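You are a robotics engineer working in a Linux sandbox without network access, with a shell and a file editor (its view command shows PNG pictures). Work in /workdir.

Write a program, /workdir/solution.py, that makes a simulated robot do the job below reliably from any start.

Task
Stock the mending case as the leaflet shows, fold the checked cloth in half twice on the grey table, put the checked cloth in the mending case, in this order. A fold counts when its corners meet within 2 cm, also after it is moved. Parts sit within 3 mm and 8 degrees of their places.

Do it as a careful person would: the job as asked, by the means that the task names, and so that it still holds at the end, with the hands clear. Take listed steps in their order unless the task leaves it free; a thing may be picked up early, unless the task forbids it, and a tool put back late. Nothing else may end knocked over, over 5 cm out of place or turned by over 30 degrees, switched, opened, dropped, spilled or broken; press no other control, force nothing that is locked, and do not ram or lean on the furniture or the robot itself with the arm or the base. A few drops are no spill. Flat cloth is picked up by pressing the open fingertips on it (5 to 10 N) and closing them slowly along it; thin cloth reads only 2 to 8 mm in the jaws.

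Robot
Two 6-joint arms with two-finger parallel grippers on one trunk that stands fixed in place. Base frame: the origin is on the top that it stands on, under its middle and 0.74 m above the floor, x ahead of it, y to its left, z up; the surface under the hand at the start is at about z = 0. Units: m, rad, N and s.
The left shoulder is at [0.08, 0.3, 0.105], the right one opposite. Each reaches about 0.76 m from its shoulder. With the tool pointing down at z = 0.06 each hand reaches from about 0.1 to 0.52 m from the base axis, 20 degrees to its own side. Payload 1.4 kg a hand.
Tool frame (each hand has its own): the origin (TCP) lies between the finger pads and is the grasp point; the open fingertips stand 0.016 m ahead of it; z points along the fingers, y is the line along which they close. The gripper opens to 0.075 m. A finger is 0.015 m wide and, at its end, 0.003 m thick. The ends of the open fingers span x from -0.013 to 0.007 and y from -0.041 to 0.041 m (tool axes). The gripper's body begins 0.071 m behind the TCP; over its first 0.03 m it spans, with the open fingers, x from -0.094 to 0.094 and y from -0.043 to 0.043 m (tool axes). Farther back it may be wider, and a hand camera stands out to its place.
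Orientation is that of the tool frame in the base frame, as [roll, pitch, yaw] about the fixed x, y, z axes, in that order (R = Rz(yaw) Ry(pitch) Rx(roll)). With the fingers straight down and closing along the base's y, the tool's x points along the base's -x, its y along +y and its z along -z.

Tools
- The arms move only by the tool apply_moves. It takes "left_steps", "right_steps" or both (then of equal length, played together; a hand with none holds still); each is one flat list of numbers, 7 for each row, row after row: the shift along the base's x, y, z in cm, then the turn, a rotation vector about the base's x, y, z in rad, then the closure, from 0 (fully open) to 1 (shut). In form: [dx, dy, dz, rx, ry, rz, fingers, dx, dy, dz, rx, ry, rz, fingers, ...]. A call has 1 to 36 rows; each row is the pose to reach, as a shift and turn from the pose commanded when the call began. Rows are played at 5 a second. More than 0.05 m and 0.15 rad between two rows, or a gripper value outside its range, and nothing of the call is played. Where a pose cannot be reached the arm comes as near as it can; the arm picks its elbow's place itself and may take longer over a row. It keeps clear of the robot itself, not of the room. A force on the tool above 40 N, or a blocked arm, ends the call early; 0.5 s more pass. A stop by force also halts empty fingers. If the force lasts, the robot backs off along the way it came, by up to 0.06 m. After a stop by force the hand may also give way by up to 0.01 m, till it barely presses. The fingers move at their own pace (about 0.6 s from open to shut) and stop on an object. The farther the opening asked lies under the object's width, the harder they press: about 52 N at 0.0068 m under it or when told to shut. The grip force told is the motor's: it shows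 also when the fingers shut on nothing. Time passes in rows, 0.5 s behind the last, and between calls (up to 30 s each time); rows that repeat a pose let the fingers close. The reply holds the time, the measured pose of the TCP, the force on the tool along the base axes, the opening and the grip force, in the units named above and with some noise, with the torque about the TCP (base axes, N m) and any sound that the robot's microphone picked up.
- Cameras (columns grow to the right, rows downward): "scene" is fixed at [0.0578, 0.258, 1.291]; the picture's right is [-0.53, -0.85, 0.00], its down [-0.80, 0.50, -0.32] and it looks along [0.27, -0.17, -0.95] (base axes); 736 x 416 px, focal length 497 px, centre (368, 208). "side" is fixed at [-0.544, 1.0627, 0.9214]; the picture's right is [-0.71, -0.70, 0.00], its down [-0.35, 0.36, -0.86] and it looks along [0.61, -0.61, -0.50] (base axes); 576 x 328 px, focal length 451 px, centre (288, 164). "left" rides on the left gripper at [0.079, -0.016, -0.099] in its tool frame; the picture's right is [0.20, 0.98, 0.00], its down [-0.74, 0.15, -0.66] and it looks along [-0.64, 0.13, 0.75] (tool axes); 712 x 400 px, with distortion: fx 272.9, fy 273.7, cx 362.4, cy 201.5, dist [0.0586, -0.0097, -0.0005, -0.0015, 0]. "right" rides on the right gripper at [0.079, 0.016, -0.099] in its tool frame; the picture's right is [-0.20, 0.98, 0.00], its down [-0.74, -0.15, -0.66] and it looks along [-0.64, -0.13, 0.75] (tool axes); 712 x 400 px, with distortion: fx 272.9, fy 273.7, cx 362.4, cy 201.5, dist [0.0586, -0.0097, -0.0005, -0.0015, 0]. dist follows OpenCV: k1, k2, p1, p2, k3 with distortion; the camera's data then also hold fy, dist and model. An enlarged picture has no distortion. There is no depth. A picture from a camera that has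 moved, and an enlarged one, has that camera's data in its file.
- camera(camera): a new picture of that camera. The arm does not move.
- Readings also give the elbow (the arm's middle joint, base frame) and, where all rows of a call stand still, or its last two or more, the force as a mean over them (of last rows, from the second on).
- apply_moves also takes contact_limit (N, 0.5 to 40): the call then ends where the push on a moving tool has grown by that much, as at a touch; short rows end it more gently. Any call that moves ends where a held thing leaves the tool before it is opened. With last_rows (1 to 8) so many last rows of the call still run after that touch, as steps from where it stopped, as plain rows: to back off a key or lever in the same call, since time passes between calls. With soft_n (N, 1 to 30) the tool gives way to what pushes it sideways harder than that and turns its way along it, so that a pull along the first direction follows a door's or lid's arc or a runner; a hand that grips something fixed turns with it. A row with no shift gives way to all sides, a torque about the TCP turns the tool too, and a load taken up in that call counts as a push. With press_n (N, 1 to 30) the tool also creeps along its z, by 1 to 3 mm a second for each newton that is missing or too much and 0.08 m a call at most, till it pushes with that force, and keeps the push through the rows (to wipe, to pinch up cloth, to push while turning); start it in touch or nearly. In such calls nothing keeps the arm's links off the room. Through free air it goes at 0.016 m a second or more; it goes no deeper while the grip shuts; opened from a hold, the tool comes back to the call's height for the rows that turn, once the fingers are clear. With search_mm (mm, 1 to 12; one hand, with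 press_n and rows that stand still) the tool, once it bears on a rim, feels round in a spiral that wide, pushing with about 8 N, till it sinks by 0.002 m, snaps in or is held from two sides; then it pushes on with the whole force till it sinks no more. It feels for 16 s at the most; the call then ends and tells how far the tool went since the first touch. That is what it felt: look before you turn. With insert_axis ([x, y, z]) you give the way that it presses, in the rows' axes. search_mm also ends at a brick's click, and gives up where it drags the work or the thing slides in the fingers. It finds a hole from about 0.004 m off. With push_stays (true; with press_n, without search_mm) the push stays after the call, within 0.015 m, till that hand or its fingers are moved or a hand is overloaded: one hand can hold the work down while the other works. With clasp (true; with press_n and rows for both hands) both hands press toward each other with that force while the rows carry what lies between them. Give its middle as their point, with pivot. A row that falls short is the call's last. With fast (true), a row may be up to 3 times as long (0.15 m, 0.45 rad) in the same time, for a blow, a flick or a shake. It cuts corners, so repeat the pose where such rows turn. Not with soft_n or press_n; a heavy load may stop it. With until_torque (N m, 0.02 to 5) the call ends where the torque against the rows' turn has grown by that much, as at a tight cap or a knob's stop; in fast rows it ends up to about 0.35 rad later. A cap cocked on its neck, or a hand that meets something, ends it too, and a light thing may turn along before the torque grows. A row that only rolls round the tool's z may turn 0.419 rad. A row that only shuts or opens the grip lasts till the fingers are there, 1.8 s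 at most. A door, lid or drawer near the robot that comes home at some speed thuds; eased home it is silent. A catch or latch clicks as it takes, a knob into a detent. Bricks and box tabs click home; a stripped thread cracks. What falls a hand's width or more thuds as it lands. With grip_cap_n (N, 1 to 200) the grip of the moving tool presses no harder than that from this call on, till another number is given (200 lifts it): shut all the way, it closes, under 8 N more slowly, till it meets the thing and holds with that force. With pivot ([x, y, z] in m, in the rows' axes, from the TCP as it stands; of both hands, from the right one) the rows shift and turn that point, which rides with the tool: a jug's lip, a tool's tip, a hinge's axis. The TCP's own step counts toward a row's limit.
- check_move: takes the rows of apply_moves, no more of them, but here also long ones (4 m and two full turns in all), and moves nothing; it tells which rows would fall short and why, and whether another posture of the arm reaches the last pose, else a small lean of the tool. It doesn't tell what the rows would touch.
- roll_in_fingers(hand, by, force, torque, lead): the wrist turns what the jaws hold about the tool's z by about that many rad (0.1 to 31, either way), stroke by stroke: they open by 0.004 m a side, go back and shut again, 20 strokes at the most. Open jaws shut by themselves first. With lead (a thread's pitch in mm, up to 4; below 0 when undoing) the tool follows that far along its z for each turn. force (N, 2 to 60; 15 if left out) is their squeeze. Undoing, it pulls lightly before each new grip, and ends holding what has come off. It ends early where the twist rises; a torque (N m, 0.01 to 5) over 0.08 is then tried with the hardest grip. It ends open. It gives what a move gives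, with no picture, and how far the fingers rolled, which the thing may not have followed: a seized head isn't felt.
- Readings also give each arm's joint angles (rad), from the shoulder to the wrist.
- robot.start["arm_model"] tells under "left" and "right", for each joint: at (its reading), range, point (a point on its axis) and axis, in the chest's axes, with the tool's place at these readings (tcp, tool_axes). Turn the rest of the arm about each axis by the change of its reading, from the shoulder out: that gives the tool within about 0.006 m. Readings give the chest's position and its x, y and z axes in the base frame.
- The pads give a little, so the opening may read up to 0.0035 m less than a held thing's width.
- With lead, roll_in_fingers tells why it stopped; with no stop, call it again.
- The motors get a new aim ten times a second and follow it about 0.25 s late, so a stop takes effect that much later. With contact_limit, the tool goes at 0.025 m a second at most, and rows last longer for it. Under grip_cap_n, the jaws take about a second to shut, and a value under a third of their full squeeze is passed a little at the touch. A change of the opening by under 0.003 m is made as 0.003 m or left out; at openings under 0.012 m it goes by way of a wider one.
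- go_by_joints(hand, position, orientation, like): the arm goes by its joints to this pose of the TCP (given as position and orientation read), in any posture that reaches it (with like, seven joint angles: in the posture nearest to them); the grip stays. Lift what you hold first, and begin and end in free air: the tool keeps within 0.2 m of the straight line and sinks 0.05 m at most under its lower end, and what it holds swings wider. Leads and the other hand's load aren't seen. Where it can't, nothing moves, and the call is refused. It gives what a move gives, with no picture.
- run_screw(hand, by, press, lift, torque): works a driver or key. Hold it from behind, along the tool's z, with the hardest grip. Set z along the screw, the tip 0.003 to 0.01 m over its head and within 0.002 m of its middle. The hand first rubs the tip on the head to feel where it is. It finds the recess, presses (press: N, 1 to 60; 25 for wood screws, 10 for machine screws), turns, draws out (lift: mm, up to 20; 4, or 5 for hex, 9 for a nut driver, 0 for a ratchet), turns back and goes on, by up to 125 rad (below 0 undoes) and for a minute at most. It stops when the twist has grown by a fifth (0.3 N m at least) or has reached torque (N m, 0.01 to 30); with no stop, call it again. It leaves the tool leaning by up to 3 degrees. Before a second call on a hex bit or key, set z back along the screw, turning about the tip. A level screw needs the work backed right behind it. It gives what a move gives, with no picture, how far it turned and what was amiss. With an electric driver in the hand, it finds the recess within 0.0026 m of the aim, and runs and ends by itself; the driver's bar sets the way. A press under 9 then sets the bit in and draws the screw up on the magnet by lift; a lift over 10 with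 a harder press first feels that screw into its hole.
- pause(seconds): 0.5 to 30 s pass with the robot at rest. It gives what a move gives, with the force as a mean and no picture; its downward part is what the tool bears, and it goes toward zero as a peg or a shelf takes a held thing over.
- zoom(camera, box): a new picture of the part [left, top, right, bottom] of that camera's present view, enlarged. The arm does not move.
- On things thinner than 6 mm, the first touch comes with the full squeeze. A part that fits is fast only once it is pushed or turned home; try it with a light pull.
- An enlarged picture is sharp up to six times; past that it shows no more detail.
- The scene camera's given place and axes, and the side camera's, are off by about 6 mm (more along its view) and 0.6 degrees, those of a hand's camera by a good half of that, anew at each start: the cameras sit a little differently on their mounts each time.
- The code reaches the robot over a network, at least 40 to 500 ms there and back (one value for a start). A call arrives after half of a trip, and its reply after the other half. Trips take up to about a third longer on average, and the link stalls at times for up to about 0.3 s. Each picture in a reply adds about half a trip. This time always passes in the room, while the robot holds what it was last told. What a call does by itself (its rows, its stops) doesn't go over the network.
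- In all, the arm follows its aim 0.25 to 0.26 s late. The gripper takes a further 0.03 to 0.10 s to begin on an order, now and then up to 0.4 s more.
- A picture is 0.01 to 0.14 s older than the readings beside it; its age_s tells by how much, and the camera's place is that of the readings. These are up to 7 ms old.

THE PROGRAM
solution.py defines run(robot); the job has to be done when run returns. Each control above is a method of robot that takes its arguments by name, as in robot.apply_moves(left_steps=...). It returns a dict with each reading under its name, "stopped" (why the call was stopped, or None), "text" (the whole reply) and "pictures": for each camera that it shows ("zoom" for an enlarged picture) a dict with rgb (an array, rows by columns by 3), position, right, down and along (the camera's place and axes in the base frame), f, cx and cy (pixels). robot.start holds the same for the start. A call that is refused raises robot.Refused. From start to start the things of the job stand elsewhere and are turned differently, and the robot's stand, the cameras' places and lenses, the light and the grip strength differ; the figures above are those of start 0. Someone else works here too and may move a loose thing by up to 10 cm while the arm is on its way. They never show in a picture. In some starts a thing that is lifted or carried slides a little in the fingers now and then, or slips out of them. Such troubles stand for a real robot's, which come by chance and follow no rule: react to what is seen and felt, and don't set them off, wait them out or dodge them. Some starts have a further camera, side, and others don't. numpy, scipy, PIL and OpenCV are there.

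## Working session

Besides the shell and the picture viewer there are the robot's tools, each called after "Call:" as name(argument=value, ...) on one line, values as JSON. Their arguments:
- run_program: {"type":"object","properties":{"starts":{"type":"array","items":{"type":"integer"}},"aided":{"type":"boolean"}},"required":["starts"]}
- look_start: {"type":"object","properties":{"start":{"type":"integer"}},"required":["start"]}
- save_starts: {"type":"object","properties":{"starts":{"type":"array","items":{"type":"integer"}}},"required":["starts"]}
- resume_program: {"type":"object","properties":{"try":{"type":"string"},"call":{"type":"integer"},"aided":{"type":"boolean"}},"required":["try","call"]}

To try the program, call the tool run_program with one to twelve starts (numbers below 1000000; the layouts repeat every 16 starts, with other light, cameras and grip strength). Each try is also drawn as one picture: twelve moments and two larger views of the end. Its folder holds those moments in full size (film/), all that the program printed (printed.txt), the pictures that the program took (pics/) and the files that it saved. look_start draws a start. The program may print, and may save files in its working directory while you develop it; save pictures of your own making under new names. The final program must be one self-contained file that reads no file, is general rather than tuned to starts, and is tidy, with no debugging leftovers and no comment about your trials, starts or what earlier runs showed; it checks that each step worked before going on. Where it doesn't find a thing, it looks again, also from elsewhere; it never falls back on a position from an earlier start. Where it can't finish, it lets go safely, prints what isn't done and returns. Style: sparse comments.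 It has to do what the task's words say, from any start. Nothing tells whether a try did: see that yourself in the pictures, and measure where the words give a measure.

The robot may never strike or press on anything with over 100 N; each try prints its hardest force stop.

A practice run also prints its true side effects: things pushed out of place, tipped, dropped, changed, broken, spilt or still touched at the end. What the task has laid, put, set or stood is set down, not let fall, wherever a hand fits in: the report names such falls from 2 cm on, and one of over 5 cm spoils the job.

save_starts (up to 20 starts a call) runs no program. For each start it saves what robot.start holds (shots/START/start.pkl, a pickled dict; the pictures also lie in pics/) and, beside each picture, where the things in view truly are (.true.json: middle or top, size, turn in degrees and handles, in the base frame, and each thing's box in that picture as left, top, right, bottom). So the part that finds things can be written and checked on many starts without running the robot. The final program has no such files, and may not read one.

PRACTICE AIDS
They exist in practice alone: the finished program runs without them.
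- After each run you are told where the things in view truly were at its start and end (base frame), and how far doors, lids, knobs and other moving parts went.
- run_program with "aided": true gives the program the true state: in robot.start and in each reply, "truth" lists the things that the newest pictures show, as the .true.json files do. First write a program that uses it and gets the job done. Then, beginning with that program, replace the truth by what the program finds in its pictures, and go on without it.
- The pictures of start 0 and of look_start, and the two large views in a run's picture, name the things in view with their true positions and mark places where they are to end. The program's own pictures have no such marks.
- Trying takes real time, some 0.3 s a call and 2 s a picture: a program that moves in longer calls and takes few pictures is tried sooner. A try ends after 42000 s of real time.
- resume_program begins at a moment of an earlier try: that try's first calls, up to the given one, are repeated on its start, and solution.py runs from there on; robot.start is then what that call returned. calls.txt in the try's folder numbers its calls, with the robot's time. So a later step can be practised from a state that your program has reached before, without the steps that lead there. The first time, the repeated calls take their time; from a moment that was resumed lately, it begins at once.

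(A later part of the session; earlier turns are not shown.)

```bash
cd /workdir && cat src/7_cloth.py
```

```text
# -------------------------------------------------------- seeing the cloth

CLOTH, CHECK, LAYER = .333, .01665, .00105


def cloth_evidence(views, points, doubt=.2):
    """Above zero where the views show blue at the points, below zero where they show none."""
    points, evidence = points + 2 * LAYER * Z, 0
    for view in views:
        pixels, weight = view.project(points), view.eye[2] / ((points - view.eye) ** 2).sum(-1)
        evidence = evidence + weight * (lookup(view.blueness, pixels) - doubt) * view.shows(pixels)
    return evidence


class Sheet:
    """The rectangle round the cloth, and the share of it that the cloth fills."""

    def __init__(self, frame, size, filled=1.):
        self.frame, self.size, self.filled = frame, np.array(size), filled
    def __repr__(self): return f'sheet {np.round(place(self.frame)[:2] * 1000)} {heading(self.frame[:3, 0]):.2f} {np.round(self.size * 1000)} {self.filled:.2f}'  #D

    def folds(self, play=.04, filled=.78):
        """How often the cloth is folded in half; None if its outline fits no such folds."""
        halved = self.size < .75 * CLOTH
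        return halved.sum() if self.filled > filled and (abs(self.size - CLOTH / (1 + halved)) < play).all() else None

    def points(self, spare=0.):
        return apply(self.frame, grid(*[np.linspace(-half, half, 12) for half in self.size / 2 + spare], [0]))

    def edges(self):
        """For each edge: a frame in its middle with x inward, and the cloth's length and width from there."""
        return [(self.frame @ pose(0 * Z, rot(i * PI / 2 * Z)) @ pose(-self.size[i % 2] / 2 * X), *np.roll(self.size, i))
                for i in range(4)]

    def corners(self):
        return [edge @ pose(-width / 2 * Y) for edge, _, width in self.edges()]

    def facing(self, direction):
        """The same rectangle with its x axis as near to the direction as can be."""
        edge, *size = max(self.edges(), key=lambda each: each[0][:3, 0] @ direction)
        return Sheet(pose(place(self.frame), edge), size, self.filled)

    def arc(self, drift, turn):
        """Closely spaced motions that drift and turn the cloth evenly; the drift turns along with the cloth."""
        middle = place(self.frame)
        shares = np.pad(np.linspace(0, 1, int((norm(drift) + .11 * abs(turn)) / .011) + 2), 2, 'edge')
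        chords = (shares * np.sinc(shares * turn / 2 / PI))[:, None] * (rot(np.outer(shares * turn / 2, Z)) @ drift)
        return pose(middle + chords, rot(np.outer(shares * turn, Z))) @ pose(-middle)

    def tows(self, drift, turn):
        """Spots by which to tow the cloth so that friction turns it as asked, each with the drift that fits it."""
        middle = place(self.frame)
        rests, spots = (self.points(spare) - middle for spare in (-.01, -.035))
        drifts = drift + grid(span(.24, .01), span(.24, .01), [0])
        drags = unit(drifts[:, None] + turn * np.cross(Z, rests))
        force, moment = drags.mean(1), np.cross(rests, drags)[..., 2:].mean(1)
        off_line = abs(force @ np.cross(Z, spots).T - moment) / (norm(force)[:, None] + 1e-6)
        misfit = norm(drifts - drift)[:, None] + 5 * off_line + .2 * abs(unit(force) @ spots.T - .04)
        return zip(misfit.min(0), middle + spots, drifts[misfit.argmin(0)])


def find_sheet(views, room, direction):
    step = .0015
    along_x, along_y = span(TABLE_HALF[0], step), span(TABLE_HALF[1], step)
    points = room.grounded(apply(room.table, grid(along_x, along_y, [0]))).reshape(len(along_x), -1, 3)
    blue = (cloth_evidence(views, points) > 0).astype(np.uint8)
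    blue[blue > 0] = body_distance(points[blue > 0] + .01 * Z) > .01
    blue = cv2.morphologyEx(blue, cv2.MORPH_OPEN, np.ones((3, 3)))
    blue = cv2.morphologyEx(blue, cv2.MORPH_CLOSE, cv2.getStructuringElement(cv2.MORPH_ELLIPSE, (31, 31)))
    _, labels, stats, _ = cv2.connectedComponentsWithStats(blue)
    areas = np.r_[0, stats[1:, cv2.CC_STAT_AREA]] * step ** 2
    if areas.max() < .004:
        return None
    middle, size, degrees = cv2.minAreaRect(points[labels == areas.argmax(), :2].astype(np.float32))
    return Sheet(planar(np.array([*middle, np.radians(degrees)])), size, areas.max() / np.prod(size)).facing(direction)


def find_corner(views, guess, along, across, reach=.03):
    """The corner near the guess from which the cloth extends along and across; None if there is none."""
    for outside, inside, step, turns in ((reach + .02, reach + .04, .002, span(.24, .06)), (.032, .06, .0008, span(.15, .025))):
        steps = np.arange(-outside, inside, step)
        fits = []
        for turn in turns:
            axes = np.array([along, across]) @ rot(turn * Z).T
            evidence = cloth_evidence(views, guess + grid(steps, steps) @ axes, .08).reshape(len(steps), -1) * step ** 2
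            sums = evidence[::-1, ::-1].cumsum(0).cumsum(1)[::-1, ::-1]
            offset = steps[[*np.unravel_index(sums.argmax(), sums.shape)]] - step / 2
            fits.append((sums.max() - evidence.clip(0).sum(), (evidence > 0).sum() * step ** 2, offset, axes))
        _, area, offset, (along, across) = max(fits, key=lambda fit: fit[0])
        if area < .0004 or offset.min() < .006 - outside:
            return None
        guess = guess + offset @ [along, across]
    return guess


def fit_checks(view, corner, stripes, reach):
    """Find the top layer's corner by its checks, within reach of the given frame, whose x and y run along the edges.

    The stripes are 1 or -1 for each axis: whether the cloth begins with a blue one. Returns score, place and axes.
    """
    wave = np.tanh(3 * np.sin(PI * np.arange(.0005, 2.6 * CHECK, .001) / CHECK))
    pattern = np.add.outer(*np.outer(stripes, wave)).astype(np.float32)
    steps, fits = np.arange(-.02, reach + .012 + 2.6 * CHECK, .001), []
    for first, second in product(span(.3, .1), repeat=2):
        axes = np.array([rot(first * Z) @ X, rot(second * Z) @ Y])
        spots = (grid(steps, steps) @ axes).reshape(len(steps), -1, 3)
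        pixels = view.project(apply(corner, spots))
        shade = np.diff(tint(lookup(view.soft, pixels)))[..., 0]
        likeness = cv2.matchTemplate(np.where(view.shows(pixels), shade, shade.mean()), pattern, cv2.TM_CCOEFF_NORMED)
        spots = spots[:len(likeness), :len(likeness)].reshape(-1, 3)
        scores = likeness.ravel() - 7 * spots.clip(0).sum(1) - (spots.min(1) < -.008) - (spots.max(1) > reach)
        fits.append((scores.max(), apply(corner, spots[scores.argmax()]), axes @ corner[:3, :3].T))
    return max(fits, key=lambda fit: fit[0])


# ----------------------------------------------------------------- folding

PINCH_FORCE, PEAK_FORCE, PIN_FORCE = 9, 18, 3.5
T = dict(lag=.011, crimps=(.009, .006), roll=1, first=.042, fan=(.78,), half=.164)  #D


def squeeze(rig, poses, opening, shut=.001, cap=200):
    """Shut the fingers slowly while the hands take the poses given for each opening."""
    openings = np.r_[np.linspace(opening, .012, 10)[1:], np.full(8, shut)]
    for _ in range(4):
        try:
            return rig.play({arm: ([posed(max(each, .01)) for each in openings], openings)
                             for arm, posed in poses.items()}, grip_cap_n=cap)
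        except Stopped as stop:
            # Cloth that gives way between the fingers is reported as a lost hold.
            if 'left the tool' not in str(stop):
                raise
            openings = openings[openings <= max(shut, *(arm.gap for arm in poses))]


class Fold:
    """Both hands pinch up the far end of the cloth and bring it onto the other end."""

    def __init__(self, rig, sheet):
        self.rig, self.arms = rig, rig.arms
        edge, _, width = min(sheet.edges(), key=lambda each: each[0][0, 0])
        self.onward = edge[:3, 0]
        self.corners = {arm: place(edge) - width / 2 * self.inward(arm) for arm in self.arms}
        self.insets, self.splays = dict(zip(self.arms, self.INSETS)), dict(zip(self.arms, self.SPLAYS))

    def inward(self, arm):
        return np.cross(Z, self.onward) * (1 if arm is self.rig.left else -1)

    def tool(self, arm, onward, height, tilt=0., opening=0.):
        """The pose with the rear fingertip at this place from the hand's corner; a tilt points the fingers back."""
        turn = rot(tilt * np.cross(Z, self.onward))
        matrix = turn @ hand_down(heading(self.inward(arm)), self.splays[arm])
        point = self.corners[arm] + self.insets[arm] * self.inward(arm) + onward * self.onward
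        return at_tip(point + (height + .006 * abs(matrix[2, 0])) * Z + opening / 2 * turn @ self.onward, matrix)

    def go(self, *stops, arms=None, step=.012, opening=None):
        self.rig.carry({arm: [self.tool(arm, *stop) for stop in stops] for arm in arms or self.arms}, step, opening)

    def see_corners(self, arms, toward, reach=.03):
        overview = self.rig.look(np.vstack([corner + grid([-.1, .1], [-.1, .1], [0]) for corner in self.corners.values()]))
        for arm in arms:
            corner = find_corner([arm.look(), overview], self.corners[arm], toward * self.onward, self.inward(arm), reach)
            dev_corner(arm, corner)  #D
            if corner is None:
                raise Trouble('a corner of the cloth is not where it should be')
            self.corners[arm] = corner

    def spacing(self):
        return norm(self.corners[self.rig.left] - self.corners[self.rig.right])

    def square_up(self, middle):
        spacing, self.onward = self.spacing() + self.STRETCH, -X
        self.corners = {arm: middle - spacing / 2 * self.inward(arm) for arm in self.arms}

    def within_reach(self):
        """Splay the hands as far as they need to reach their corners; returns whether that is enough."""
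        for arm in self.arms:
            while not arm.reaches(np.array([self.tool(arm, -.016, height) for height in (-.01, .02)]), .08).all():
                self.splays[arm] += .04
                if self.splays[arm] > .82:
                    return False
        return True

    def take_up(self):
        arms = self.arms
        for arm in arms:
            arm.set_opening(.04)
            arm.travel(*arm.leaning([shifted(self.tool(arm, .05, .05), -.07 * (self.LAYERS - 1) * self.inward(arm))]))
        for attempt in range(4):
            self.pinch(arms, attempt)
            dev('GAP', *[arm.gap * 1000 for arm in self.arms])  #D
            arms = [arm for arm in self.arms if arm.gap < 1.3 * LAYER]
            if not arms:
                return
        raise Trouble('the fingers did not catch the cloth')

    def pinch(self, arms, attempt):
        """Gather the edge between one fingertip on the cloth and one that sweeps in from beside it."""
        depth = .031 + .001 * self.LAYERS
        opening = depth + .008 + .002 * attempt

        def tool(arm, height, gap):
            if self.LAYERS == 1:
                return self.tool(arm, depth - opening, height, -.03, gap)
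            return self.tool(arm, depth, height, -.0022 / max(gap, .025), -gap)

        for arm in arms:
            arm.set_opening(opening)
        self.rig.carry({arm: [tool(arm, .04, opening)] for arm in arms})
        self.see_corners(arms, 1)
        self.within_reach()
        for arm in arms:
            arm.settle(tool(arm, .002 + .005 * self.LAYERS, opening))
        self.rig.play({arm: ([arm.pressing(tool(arm, 0, opening), PINCH_FORCE * share) for share in (0, .3, .6, 1, 1)], None)
                       for arm in arms})
        dev_now(self.rig, 'pressed'); dev_look(arms)  #D
        squeeze(self.rig, {arm: lambda gap, arm=arm: arm.pressing(tool(arm, 0, gap), PINCH_FORCE) for arm in arms}, opening)
        dev_now(self.rig, 'shut'); dev_look(arms)  #D
        self.rig.carry({arm: [shifted(arm.tool, height * Z) for height in (0, .012)] for arm in arms}, .006)

    def settle(self, *stop):
        for arm in self.arms:
            arm.settle(self.tool(arm, *stop), .008)

    def pin_and_open(self, onward, toward, opening):
        """Hold the cloth down with one finger while the other one opens, a little higher, onward or back."""
        openings = np.r_[0, 0, np.linspace(0, opening, 7)]
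        forces = np.minimum(2 * np.arange(9), PIN_FORCE)
        self.rig.play({arm: ([arm.pressing(self.tool(arm, onward + min(toward, 0) * gap, 0, -.07 * toward, gap), force)
                              for gap, force in zip(openings, forces)], openings) for arm in self.arms})
        self.rig.carry({arm: [shifted(arm.tool, height * Z) for height in (.006, .05)] for arm in self.arms}, .008)
        dev_now(self.rig, 'open')  #D

    def stroke(self, onward, toward, length):
        self.go(*[(onward - .012, .05, -.08 * toward)] * 3, opening=0)
        self.go((onward - .012, .014, -.08 * toward), (onward, .008, -.08 * toward), step=.008)
        self.pin_and_open(onward, toward, length)

    def leave(self):
        self.rig.carry({arm: [shifted(arm.goal, .02 * Z), shifted(arm.goal, .05 * Z - .06 * self.inward(arm))] for arm in self.arms})
        [arm.look() for arm in self.arms]  #D


class FirstFold(Fold):
    """The cloth is lifted and laid down turned over, so that the crease left by the pinch ends up lying flat."""
    LAYERS, INSETS, SPLAYS, STRETCH = 1, (.021, .021), (.15, .15), .011
    SHORT, SKEW, ALONG = .018, .018, .009

    def aim_at_other_end(self):
        """Take the corners of the lying end as the goal, as far as the spacing of the held ones allows."""
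        (left, right), spacing = self.arms, self.spacing()
        self.see_corners(self.arms, 1, .05)
        dev_held(self.arms); dev_now(self.rig, 'aimed')  #D
        self.corners[right] = self.corners[right] + self.SKEW * self.onward
        across = unit(self.corners[right] - self.corners[left])
        middle = (self.corners[left] + self.corners[right]) / 2 + self.ALONG * across
        self.onward = np.cross(across, Z)
        self.corners = {left: middle - spacing / 2 * across, right: middle + spacing / 2 * across}
        self.within_reach()

    def make(self, beside):
        self.take_up()
        self.go((.02, .08, .1), (.02, .16, .4))
        self.square_up(beside + [.47, .19, 0])
        self.go((.01, .27, .8), (.01, .34, 1.1), (.01, .34, 1.1))
        dev_now(self.rig, 'hanging'); self.rig.look()  #D
        self.splays = dict(zip(self.arms, self.SPLAYS))
        self.go((.035, .31, 1), (.075, .28, .8), (.2, .16, .3))
        dev_now(self.rig, 'trailing'); dev_look(self.arms)  #D
        self.corners = {arm: corner + .045 * self.onward for arm, corner in self.corners.items()}
        self.go((.115, .12, .1), (.06, .06))
        short = self.SHORT
        self.aim_at_other_end()
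        arc = [(short + back, height) for back, height in ((.028, .06), (.011, .032), (.009, .03))]
        self.go(arc[0], arc[1], arc[1])
        self.aim_at_other_end()
        self.go(arc[2], (short + .002, .012))
        self.settle(short, .007)
        dev_now(self.rig, 'down'); dev_look(self.arms)  #D
        gaps = np.array([.008, .02, .035, .05, .05])
< truncated lines 283-402 >
...f.room.free_spots(.05)
        direction, views = self.sheet.frame[:3, 0] if self.sheet else X, []
        for attempt in range(5):
            if attempt < 2:
                for arm in rig.arms:
                    arm.stand_aside(area)
                views = [rig.look(area + .3 * (area - area.mean(0)))]
            else:
                views += self.look_closer(area[cloth_evidence(views, area) == 0] if self.sheet else area)
            self.sheet = find_sheet(views, self.room, direction)
            area = self.sheet.points(.015) if self.sheet else self.room.free_spots(.05)
            if self.sheet and (cloth_evidence(views, area) == 0).mean() <= .02 * attempt:
                dev_cloth(self.sheet)  #D
                return self.sheet
        raise Trouble('the cloth was not found')

    def look_closer(self, points):
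        for arm in sorted(self.rig.arms, key=lambda arm: norm(points.mean(0) - place(arm.root))):
            tools = arm.viewpoints(points.mean(0), (.24, .42), 1500, .025)
            tools = tools[tools[:, 2, 3] > .1]
            with suppress(Trouble):
                arm.go_to_any(tools[np.argsort(.01 * arm.effort(tools) - arm.sees(tools, points).mean(1))])
                return [arm.look()]
        return []

    def slides(self, goal, turn):
        """Fingertip spots, drift and turn of slides toward the goal, best first. An open cloth needs both hands."""
        rig, sheet, middle = self.rig, self.sheet, place(self.sheet.frame)
        long = sheet.size > .75 * CLOTH
        across = Y if long.all() else sheet.frame[:3, long.argmax()] * np.sign(sheet.frame[1, long.argmax()])
        choices = []
        for part in (turn, .75 * turn, turn / 2, 0):
            drift, left_over = rot(-part / 2 * Z) @ (goal - middle) / np.sinc(part / 2 / PI), .12 * abs(turn - part)
            if long.any():
                lead = .06 * unit(drift)[0] * long.all()
                choices += [(left_over + abs(ahead - lead) / 2, dict(zip(rig.arms, middle + ahead * X + np.outer([.12, -.12], across))),
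                             drift, part) for ahead in span(.06 if long.all() else .03, .03)]
            if not long.all():
                choices += [(left_over + misfit + .01 * norm(spot - place(arm.root)), {arm: spot}, fitting, part)
                            for misfit, spot, fitting in sheet.tows(drift, part) for arm in rig.arms]
        return [choice[1:] for choice in sorted(choices, key=lambda choice: choice[0])]

    def plan_slides(self, goal, turn):
        """The cloth's motions and the hands' ways for the slides that there is room for."""
        def room_round(points):
            return np.minimum(self.room.distance(points), body_distance(points)).min()

        def ways_for(arm, points, turns):
            for twist in (0, .5, -.5, 1, -1):
                yaws = heading(arm.outward(points.mean(0))) + turns - turns.mean() + twist
                way = np.array(arm.leaning(at_tip(points, hand_down(yaws))))
                if arm.clearance(shifted(way, (.01 + points[0, 2]) * Z), 0, alone=True).min() > .012:
                    yield way

        def apart(ways):
            joints = [backward(arm.root, way) for arm, way in zip(self.rig.arms, ways)]
            return min(self.rig.left.apart(*joints).min(), .04) if ways[1:] else .04

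        area, offered = self.sheet.points(-.008) + .012 * Z, []
        for spots, drift, part in self.slides(goal, turn):
            if offered.count(set(spots)) == (2 if self.sheet.folds() else 5):
                continue
            motions = self.sheet.arc(drift, part)
            tracks = {arm: self.room.grounded(apply(motions, [spot])[:, 0]) for arm, spot in spots.items()}
            if any(abs(norm(flat(track - place(arm.root))) - .39).max() > .2 for arm, track in tracks.items()):
                continue
            if room_round(apply(motions, area)) < min(room_round(area) - .005, .005):
                continue
            ways = max(product(*(ways_for(arm, track, heading(motions[:, :3, 0])) for arm, track in tracks.items())),
                       key=apart, default=None)
            if ways and apart(ways) > .02:
                offered.append(set(spots))
                yield motions, dict(zip(spots, ways))

    def slide(self, goal, turn):
        """Slide the cloth along an arc under the fingertips."""
        rig = self.rig
        for motions, ways in self.plan_slides(goal, turn):
            with suppress(Trouble):
                for arm in rig.arms:
                    if arm not in ways:
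                        arm.stand_aside(apply(motions[::4], self.sheet.points(.05)).reshape(-1, 3))
                for arm, way in ways.items():
                    arm.set_opening(0)
                    arm.travel(arm.raised(way[0], .05))
                if rig.allows({arm: [*way, arm.raised(way[-1], .06)] for arm, way in ways.items()}):
                    break
        else:
            raise Trouble('there is no room to slide the cloth')
        rig.carry({arm: [shifted(way[0], .01 * Z)] for arm, way in ways.items()})
        rig.play({arm: ([arm.pressing(tool, min(2 * row, 3)) for row, tool in enumerate(way)], None)
                  for arm, way in ways.items()})
        rig.carry({arm: [shifted(way[-1], .05 * Z)] for arm, way in ways.items()})
        self.sheet.frame = motions[-4] @ self.sheet.frame
        dev('slide', goal, turn, *[arm.side for arm in ways], *[tip(w[[0, -1]])[:, :2].round(2).ravel() for w in ways.values()], 'expect', self.sheet)  #D
        self.survey()

    def arrange(self, goal, yaw, play=.016):
        for attempt in range(7):
            turn = rotvec(pose(goal, rot(yaw * Z)) @ inverse(self.sheet.frame))[2]
            if max(.13 * abs(turn), norm(place(self.sheet.frame) - goal)) < play + .003 * attempt:
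                return
            self.slide(goal, turn)
        raise Trouble('the cloth does not slide')

    def fold(self, kind):
        if kind is FirstFold:
            self.sheet = self.sheet.facing(X)
            self.arrange(self.beside + [.3, .16, 0], 0)
            self.learn_stripes()
        else:
            self.arrange(self.beside + [.285, .125, 0], -PI / 2)
        fold = kind(self.rig, self.sheet)
        if not fold.within_reach():
            raise Trouble('the cloth is out of reach')
        dev('splays', *fold.splays.values()); save_state(self, self.rig, f'ready{kind.LAYERS}')  #D
        self.sheet = fold.make(self.beside)
        self.survey()

    def fold_twice(self):
        folds = self.survey().folds()
        while folds != 2:
            if folds is None:
                raise Trouble('the cloth does not lie flat and square')
            self.fold((FirstFold, SecondFold)[folds])
            if self.sheet.folds() != folds + 1:
                raise Trouble('a fold did not come out right')
            save_state(self, self.rig, f'fold{folds + 1}')  #D
            folds += 1

    def see_corner(self, toward):
        """A close view of the cloth's corner on this side, and the corner's frame."""
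        corner = max(self.sheet.corners(), key=lambda each: place(each) @ toward)
        guess = self.room.grounded(place(corner))
        view = self.rig.look(apply(corner, grid([-.06, .12], [-.06, .12], [0])))
        found = find_corner([view], guess, *corner[:3, :2].T, .02)
        return view, pose(guess if found is None else found, corner)

    def learn_stripes(self):
        """The corner that ends on top has the opposite stripes of the far right one."""
        view, corner = self.see_corner(X - Y)
        stripes = max(product((1, -1), repeat=2), key=lambda each: fit_checks(view, corner, each, .008)[0])
        self.stripes = -np.array(stripes)
        dev('NOTE stripes', self.stripes)  #D

    def see_top_layer(self, toward):
        """The top layer's free corner, the directions of its edges, and the margins of the lower layers."""
        self.survey()
        view, outline = self.see_corner(toward)
        score, corner, axes = fit_checks(view, shifted(outline, .007 * Z), self.stripes, .045)
        corner = corner - .007 * Z
        margins = apply(inverse(outline), corner)[:2]
        dev_top(self.rig, outline, corner, score, margins)  #D
        return corner, axes, margins

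    def knead(self, arm, corner, inward, stops, force, step=0.):
        """Press both fingertips on the cloth and take them through pairs of places on a line. The outer one is a step lower."""
        yaw = heading(np.cross(inward, Z))
        yaw += PI * (np.cos(yaw - heading(arm.outward(corner))) < 0)

        def tool(outer, inner, height):
            matrix = rot(step / (inner - outer) * np.cross(inward, Z)) @ hand_down(yaw)
            return arm.leaning([at_tip(corner + (outer + inner) / 2 * inward + height * Z, matrix)])[0]

        way = np.vstack([np.linspace(*pair, 5)[[0, 1, 2, 3, 4, 4]] for pair in zip(stops, stops[1:])])
        ramp = [(.02, 0), (.012, 0), (.006, 0), (.004, .4), (.004, .8), (.004, 1)]
        rows = [(*stops[0], *row) for row in ramp] + [(*pair, .004, 1) for pair in way] + [(*stops[-1], *row) for row in ramp[::-1]]
        arm.set_opening(stops[0][1] - stops[0][0])
        arm.travel(tool(*stops[0], .045))
        arm.settle(tool(*stops[0], .028))
        if T.get('mid'): arm.follow([arm.pressing(tool(*row), share * force) for *row, share in rows[:12]], [inner - outer for outer, inner, *_ in rows[:12]]); arm.look(); rows = rows[12:]  #D
        arm.follow([arm.pressing(tool(*row), share * force) for *row, share in rows], [inner - outer for outer, inner, *_ in rows])
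        arm.glide(tool(*stops[-1], .045))
        arm.look()  #D

    def square_corners(self, arm, toward):
        """Draw a lagging top layer up to the edge, and bend the curl out of the free corners."""
        corner, axes, margins = self.see_top_layer(toward)
        for _ in range(3):
            lag, (inward, along) = margins.max(), axes[np.argsort(-margins)]
            if lag < T['lag']:
                break
            self.knead(arm, corner + .022 * along, inward, [(.004 - lag, .026), (.004 - lag, .03 - lag)], 7, .002)
            corner, axes, margins = self.see_top_layer(toward)
        for depth in T['crimps']:
            self.knead(arm, corner, unit(axes.sum(0)), np.array([(0, .041), (.024, .041), (.002, .041)]) + depth, PINCH_FORCE)
            corner, axes, margins = self.see_top_layer(toward)

    def pinch_peak(self, arm, depth):
        """Take hold of the corner where both folds meet. Returns its frame, with x along the diagonal."""
        peak = min(self.sheet.corners(), key=lambda corner: norm(place(corner) - self.peak)) @ pose(0 * Z, rot(PI / 4 * Z))
        peak[:3, 3], opening = self.room.grounded(place(peak)), depth + .008
        leans = np.arange(0, .9, .02)
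        tools = astride(peak, leans, depth, .025, opening)
        lean = leans[(arm.reaches(tools, .08) + np.minimum(arm.clearance(tools, opening), .015)).argmax()]
        arm.set_opening(opening)
        arm.travel(*arm.leaning([astride(peak, lean, depth, .05, opening)]))
        arm.settle(astride(peak, lean, depth, .025, opening))
        arm.look()  #D
        arm.follow([arm.pressing(astride(peak, lean, depth, height, opening), share * PEAK_FORCE)
                    for height, share in ((.014, 0), (.008, 0), (.004, .3), (.004, .7), (.004, 1), (.004, 1))])
        squeeze(self.rig, {arm: lambda gap: arm.pressing(
            astride(peak, lean, depth + min(opening - gap, .01), .004, gap), PEAK_FORCE)}, opening, 0, 25)
        arm.look(); dev_cloth('shut')  #D
        with suppress(Stopped):
            self.rig.carry({arm: [shifted(arm.tool, height * Z) for height in (0, .035)]})
        dev('GAP', arm.gap * 1000); arm.look(); dev_cloth('lifted')  #D
        if arm.gap < .7 * LAYER:
            raise Trouble('the fingers did not catch the folded cloth')
        return peak

    def draw_in(self, depth):
        """Tow the cloth over the side wall of the case, and swing it round so that it ends square to the tray."""
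        rig, arm = self.rig, self.rig.right
        rig.left.stand_aside(grid(np.linspace(.1, .55, 8), np.linspace(-.4, .2, 12), [0]))
        peak = inverse(self.tray) @ self.pinch_peak(arm, depth)
        trailing, way = apply(peak, .15 * X), []
        for stop in [stop for stop in TOW_PATH[:-3] if stop[0] < peak[0, 3]] + TOW_PATH[-3:]:
            for spot in np.linspace(place(peak), stop, int(norm(stop - place(peak)) / .011) + 2)[1:]:
                peak = pose(spot, rot(heading(trailing - spot) * Z))
                trailing = apply(peak, .15 * X)
                way.append(self.tray @ peak @ at_tip([.04, 0, .043], hand_down(-PI / 2)))
        try:
            rig.carry({arm: way + [shifted(way[-1], self.tray[:3, :3] @ [.002, .012, -.03])]})
        finally:
            self.peak = tip(arm.tool)
        arm.look(); dev_cloth('laid'); dev('GAP', arm.gap * 1000)  #D
        arm.follow([shifted(arm.goal, gap / 4 * Z) for gap in (.012, .02, .03)], [.012, .02, .03])
        arm.withdraw()
        self.sheet.frame = self.tray

    def overhang(self):
        square = Sheet(inverse(self.tray) @ self.sheet.frame, [CLOTH / 2] * 2)
        return abs(square.points()[:, :2]).max() - (CASE_SIDE - WALL)

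    def stow(self):
        if self.failures:
            self.survey()
        if self.peak is None:
            self.arrange(flat(apply(self.tray, [.275, .02, 0])), -PI / 2, .025)
            self.peak = place(self.sheet.frame) + CLOTH / 4 * (X - Y)
            save_state(self, self.rig, 'slid')  #D
        if self.overhang() > .05:
            self.draw_in(.045 + .004 * self.failures)
            self.survey()
        for _ in range(3):
            dev('NOTE overhang', self.overhang() * 1000)  #D
            if self.overhang() < .004:
                return
            self.slide(flat(place(self.tray)), PI / 4 - (heading(self.sheet.frame[:3, 0]) + PI / 4) % (PI / 2))
        if self.overhang() > .01:
            raise Trouble('the cloth does not lie inside the case')

    def recover(self):
        """Lower what the hands hold, open them and lift them clear."""
        for arm in self.rig.arms:
            arm.retake_aim()
        holding = [arm for arm in self.rig.arms if arm.opening < .002 and arm.gap > .7 * LAYER]
        if holding:
            with suppress(Trouble):
                self.rig.carry({arm: [shifted(arm.goal, min(.02 - tip(arm.goal)[2], 0) * Z)] for arm in holding})
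        for arm in self.rig.arms:
            if arm in holding or tip(arm.tool)[2] < .04:
                arm.set_opening(max(arm.gap, .03))
                arm.withdraw()

    def persist(self, step):
        for self.failures in range(4):
            try:
                return step()
            except Trouble as trouble:
                dev('TROUBLE', trouble, [(x.name, x.lineno) for x in traceback.extract_tb(trouble.__traceback__)])  #D
                reason = trouble
                self.recover()
        raise reason
```

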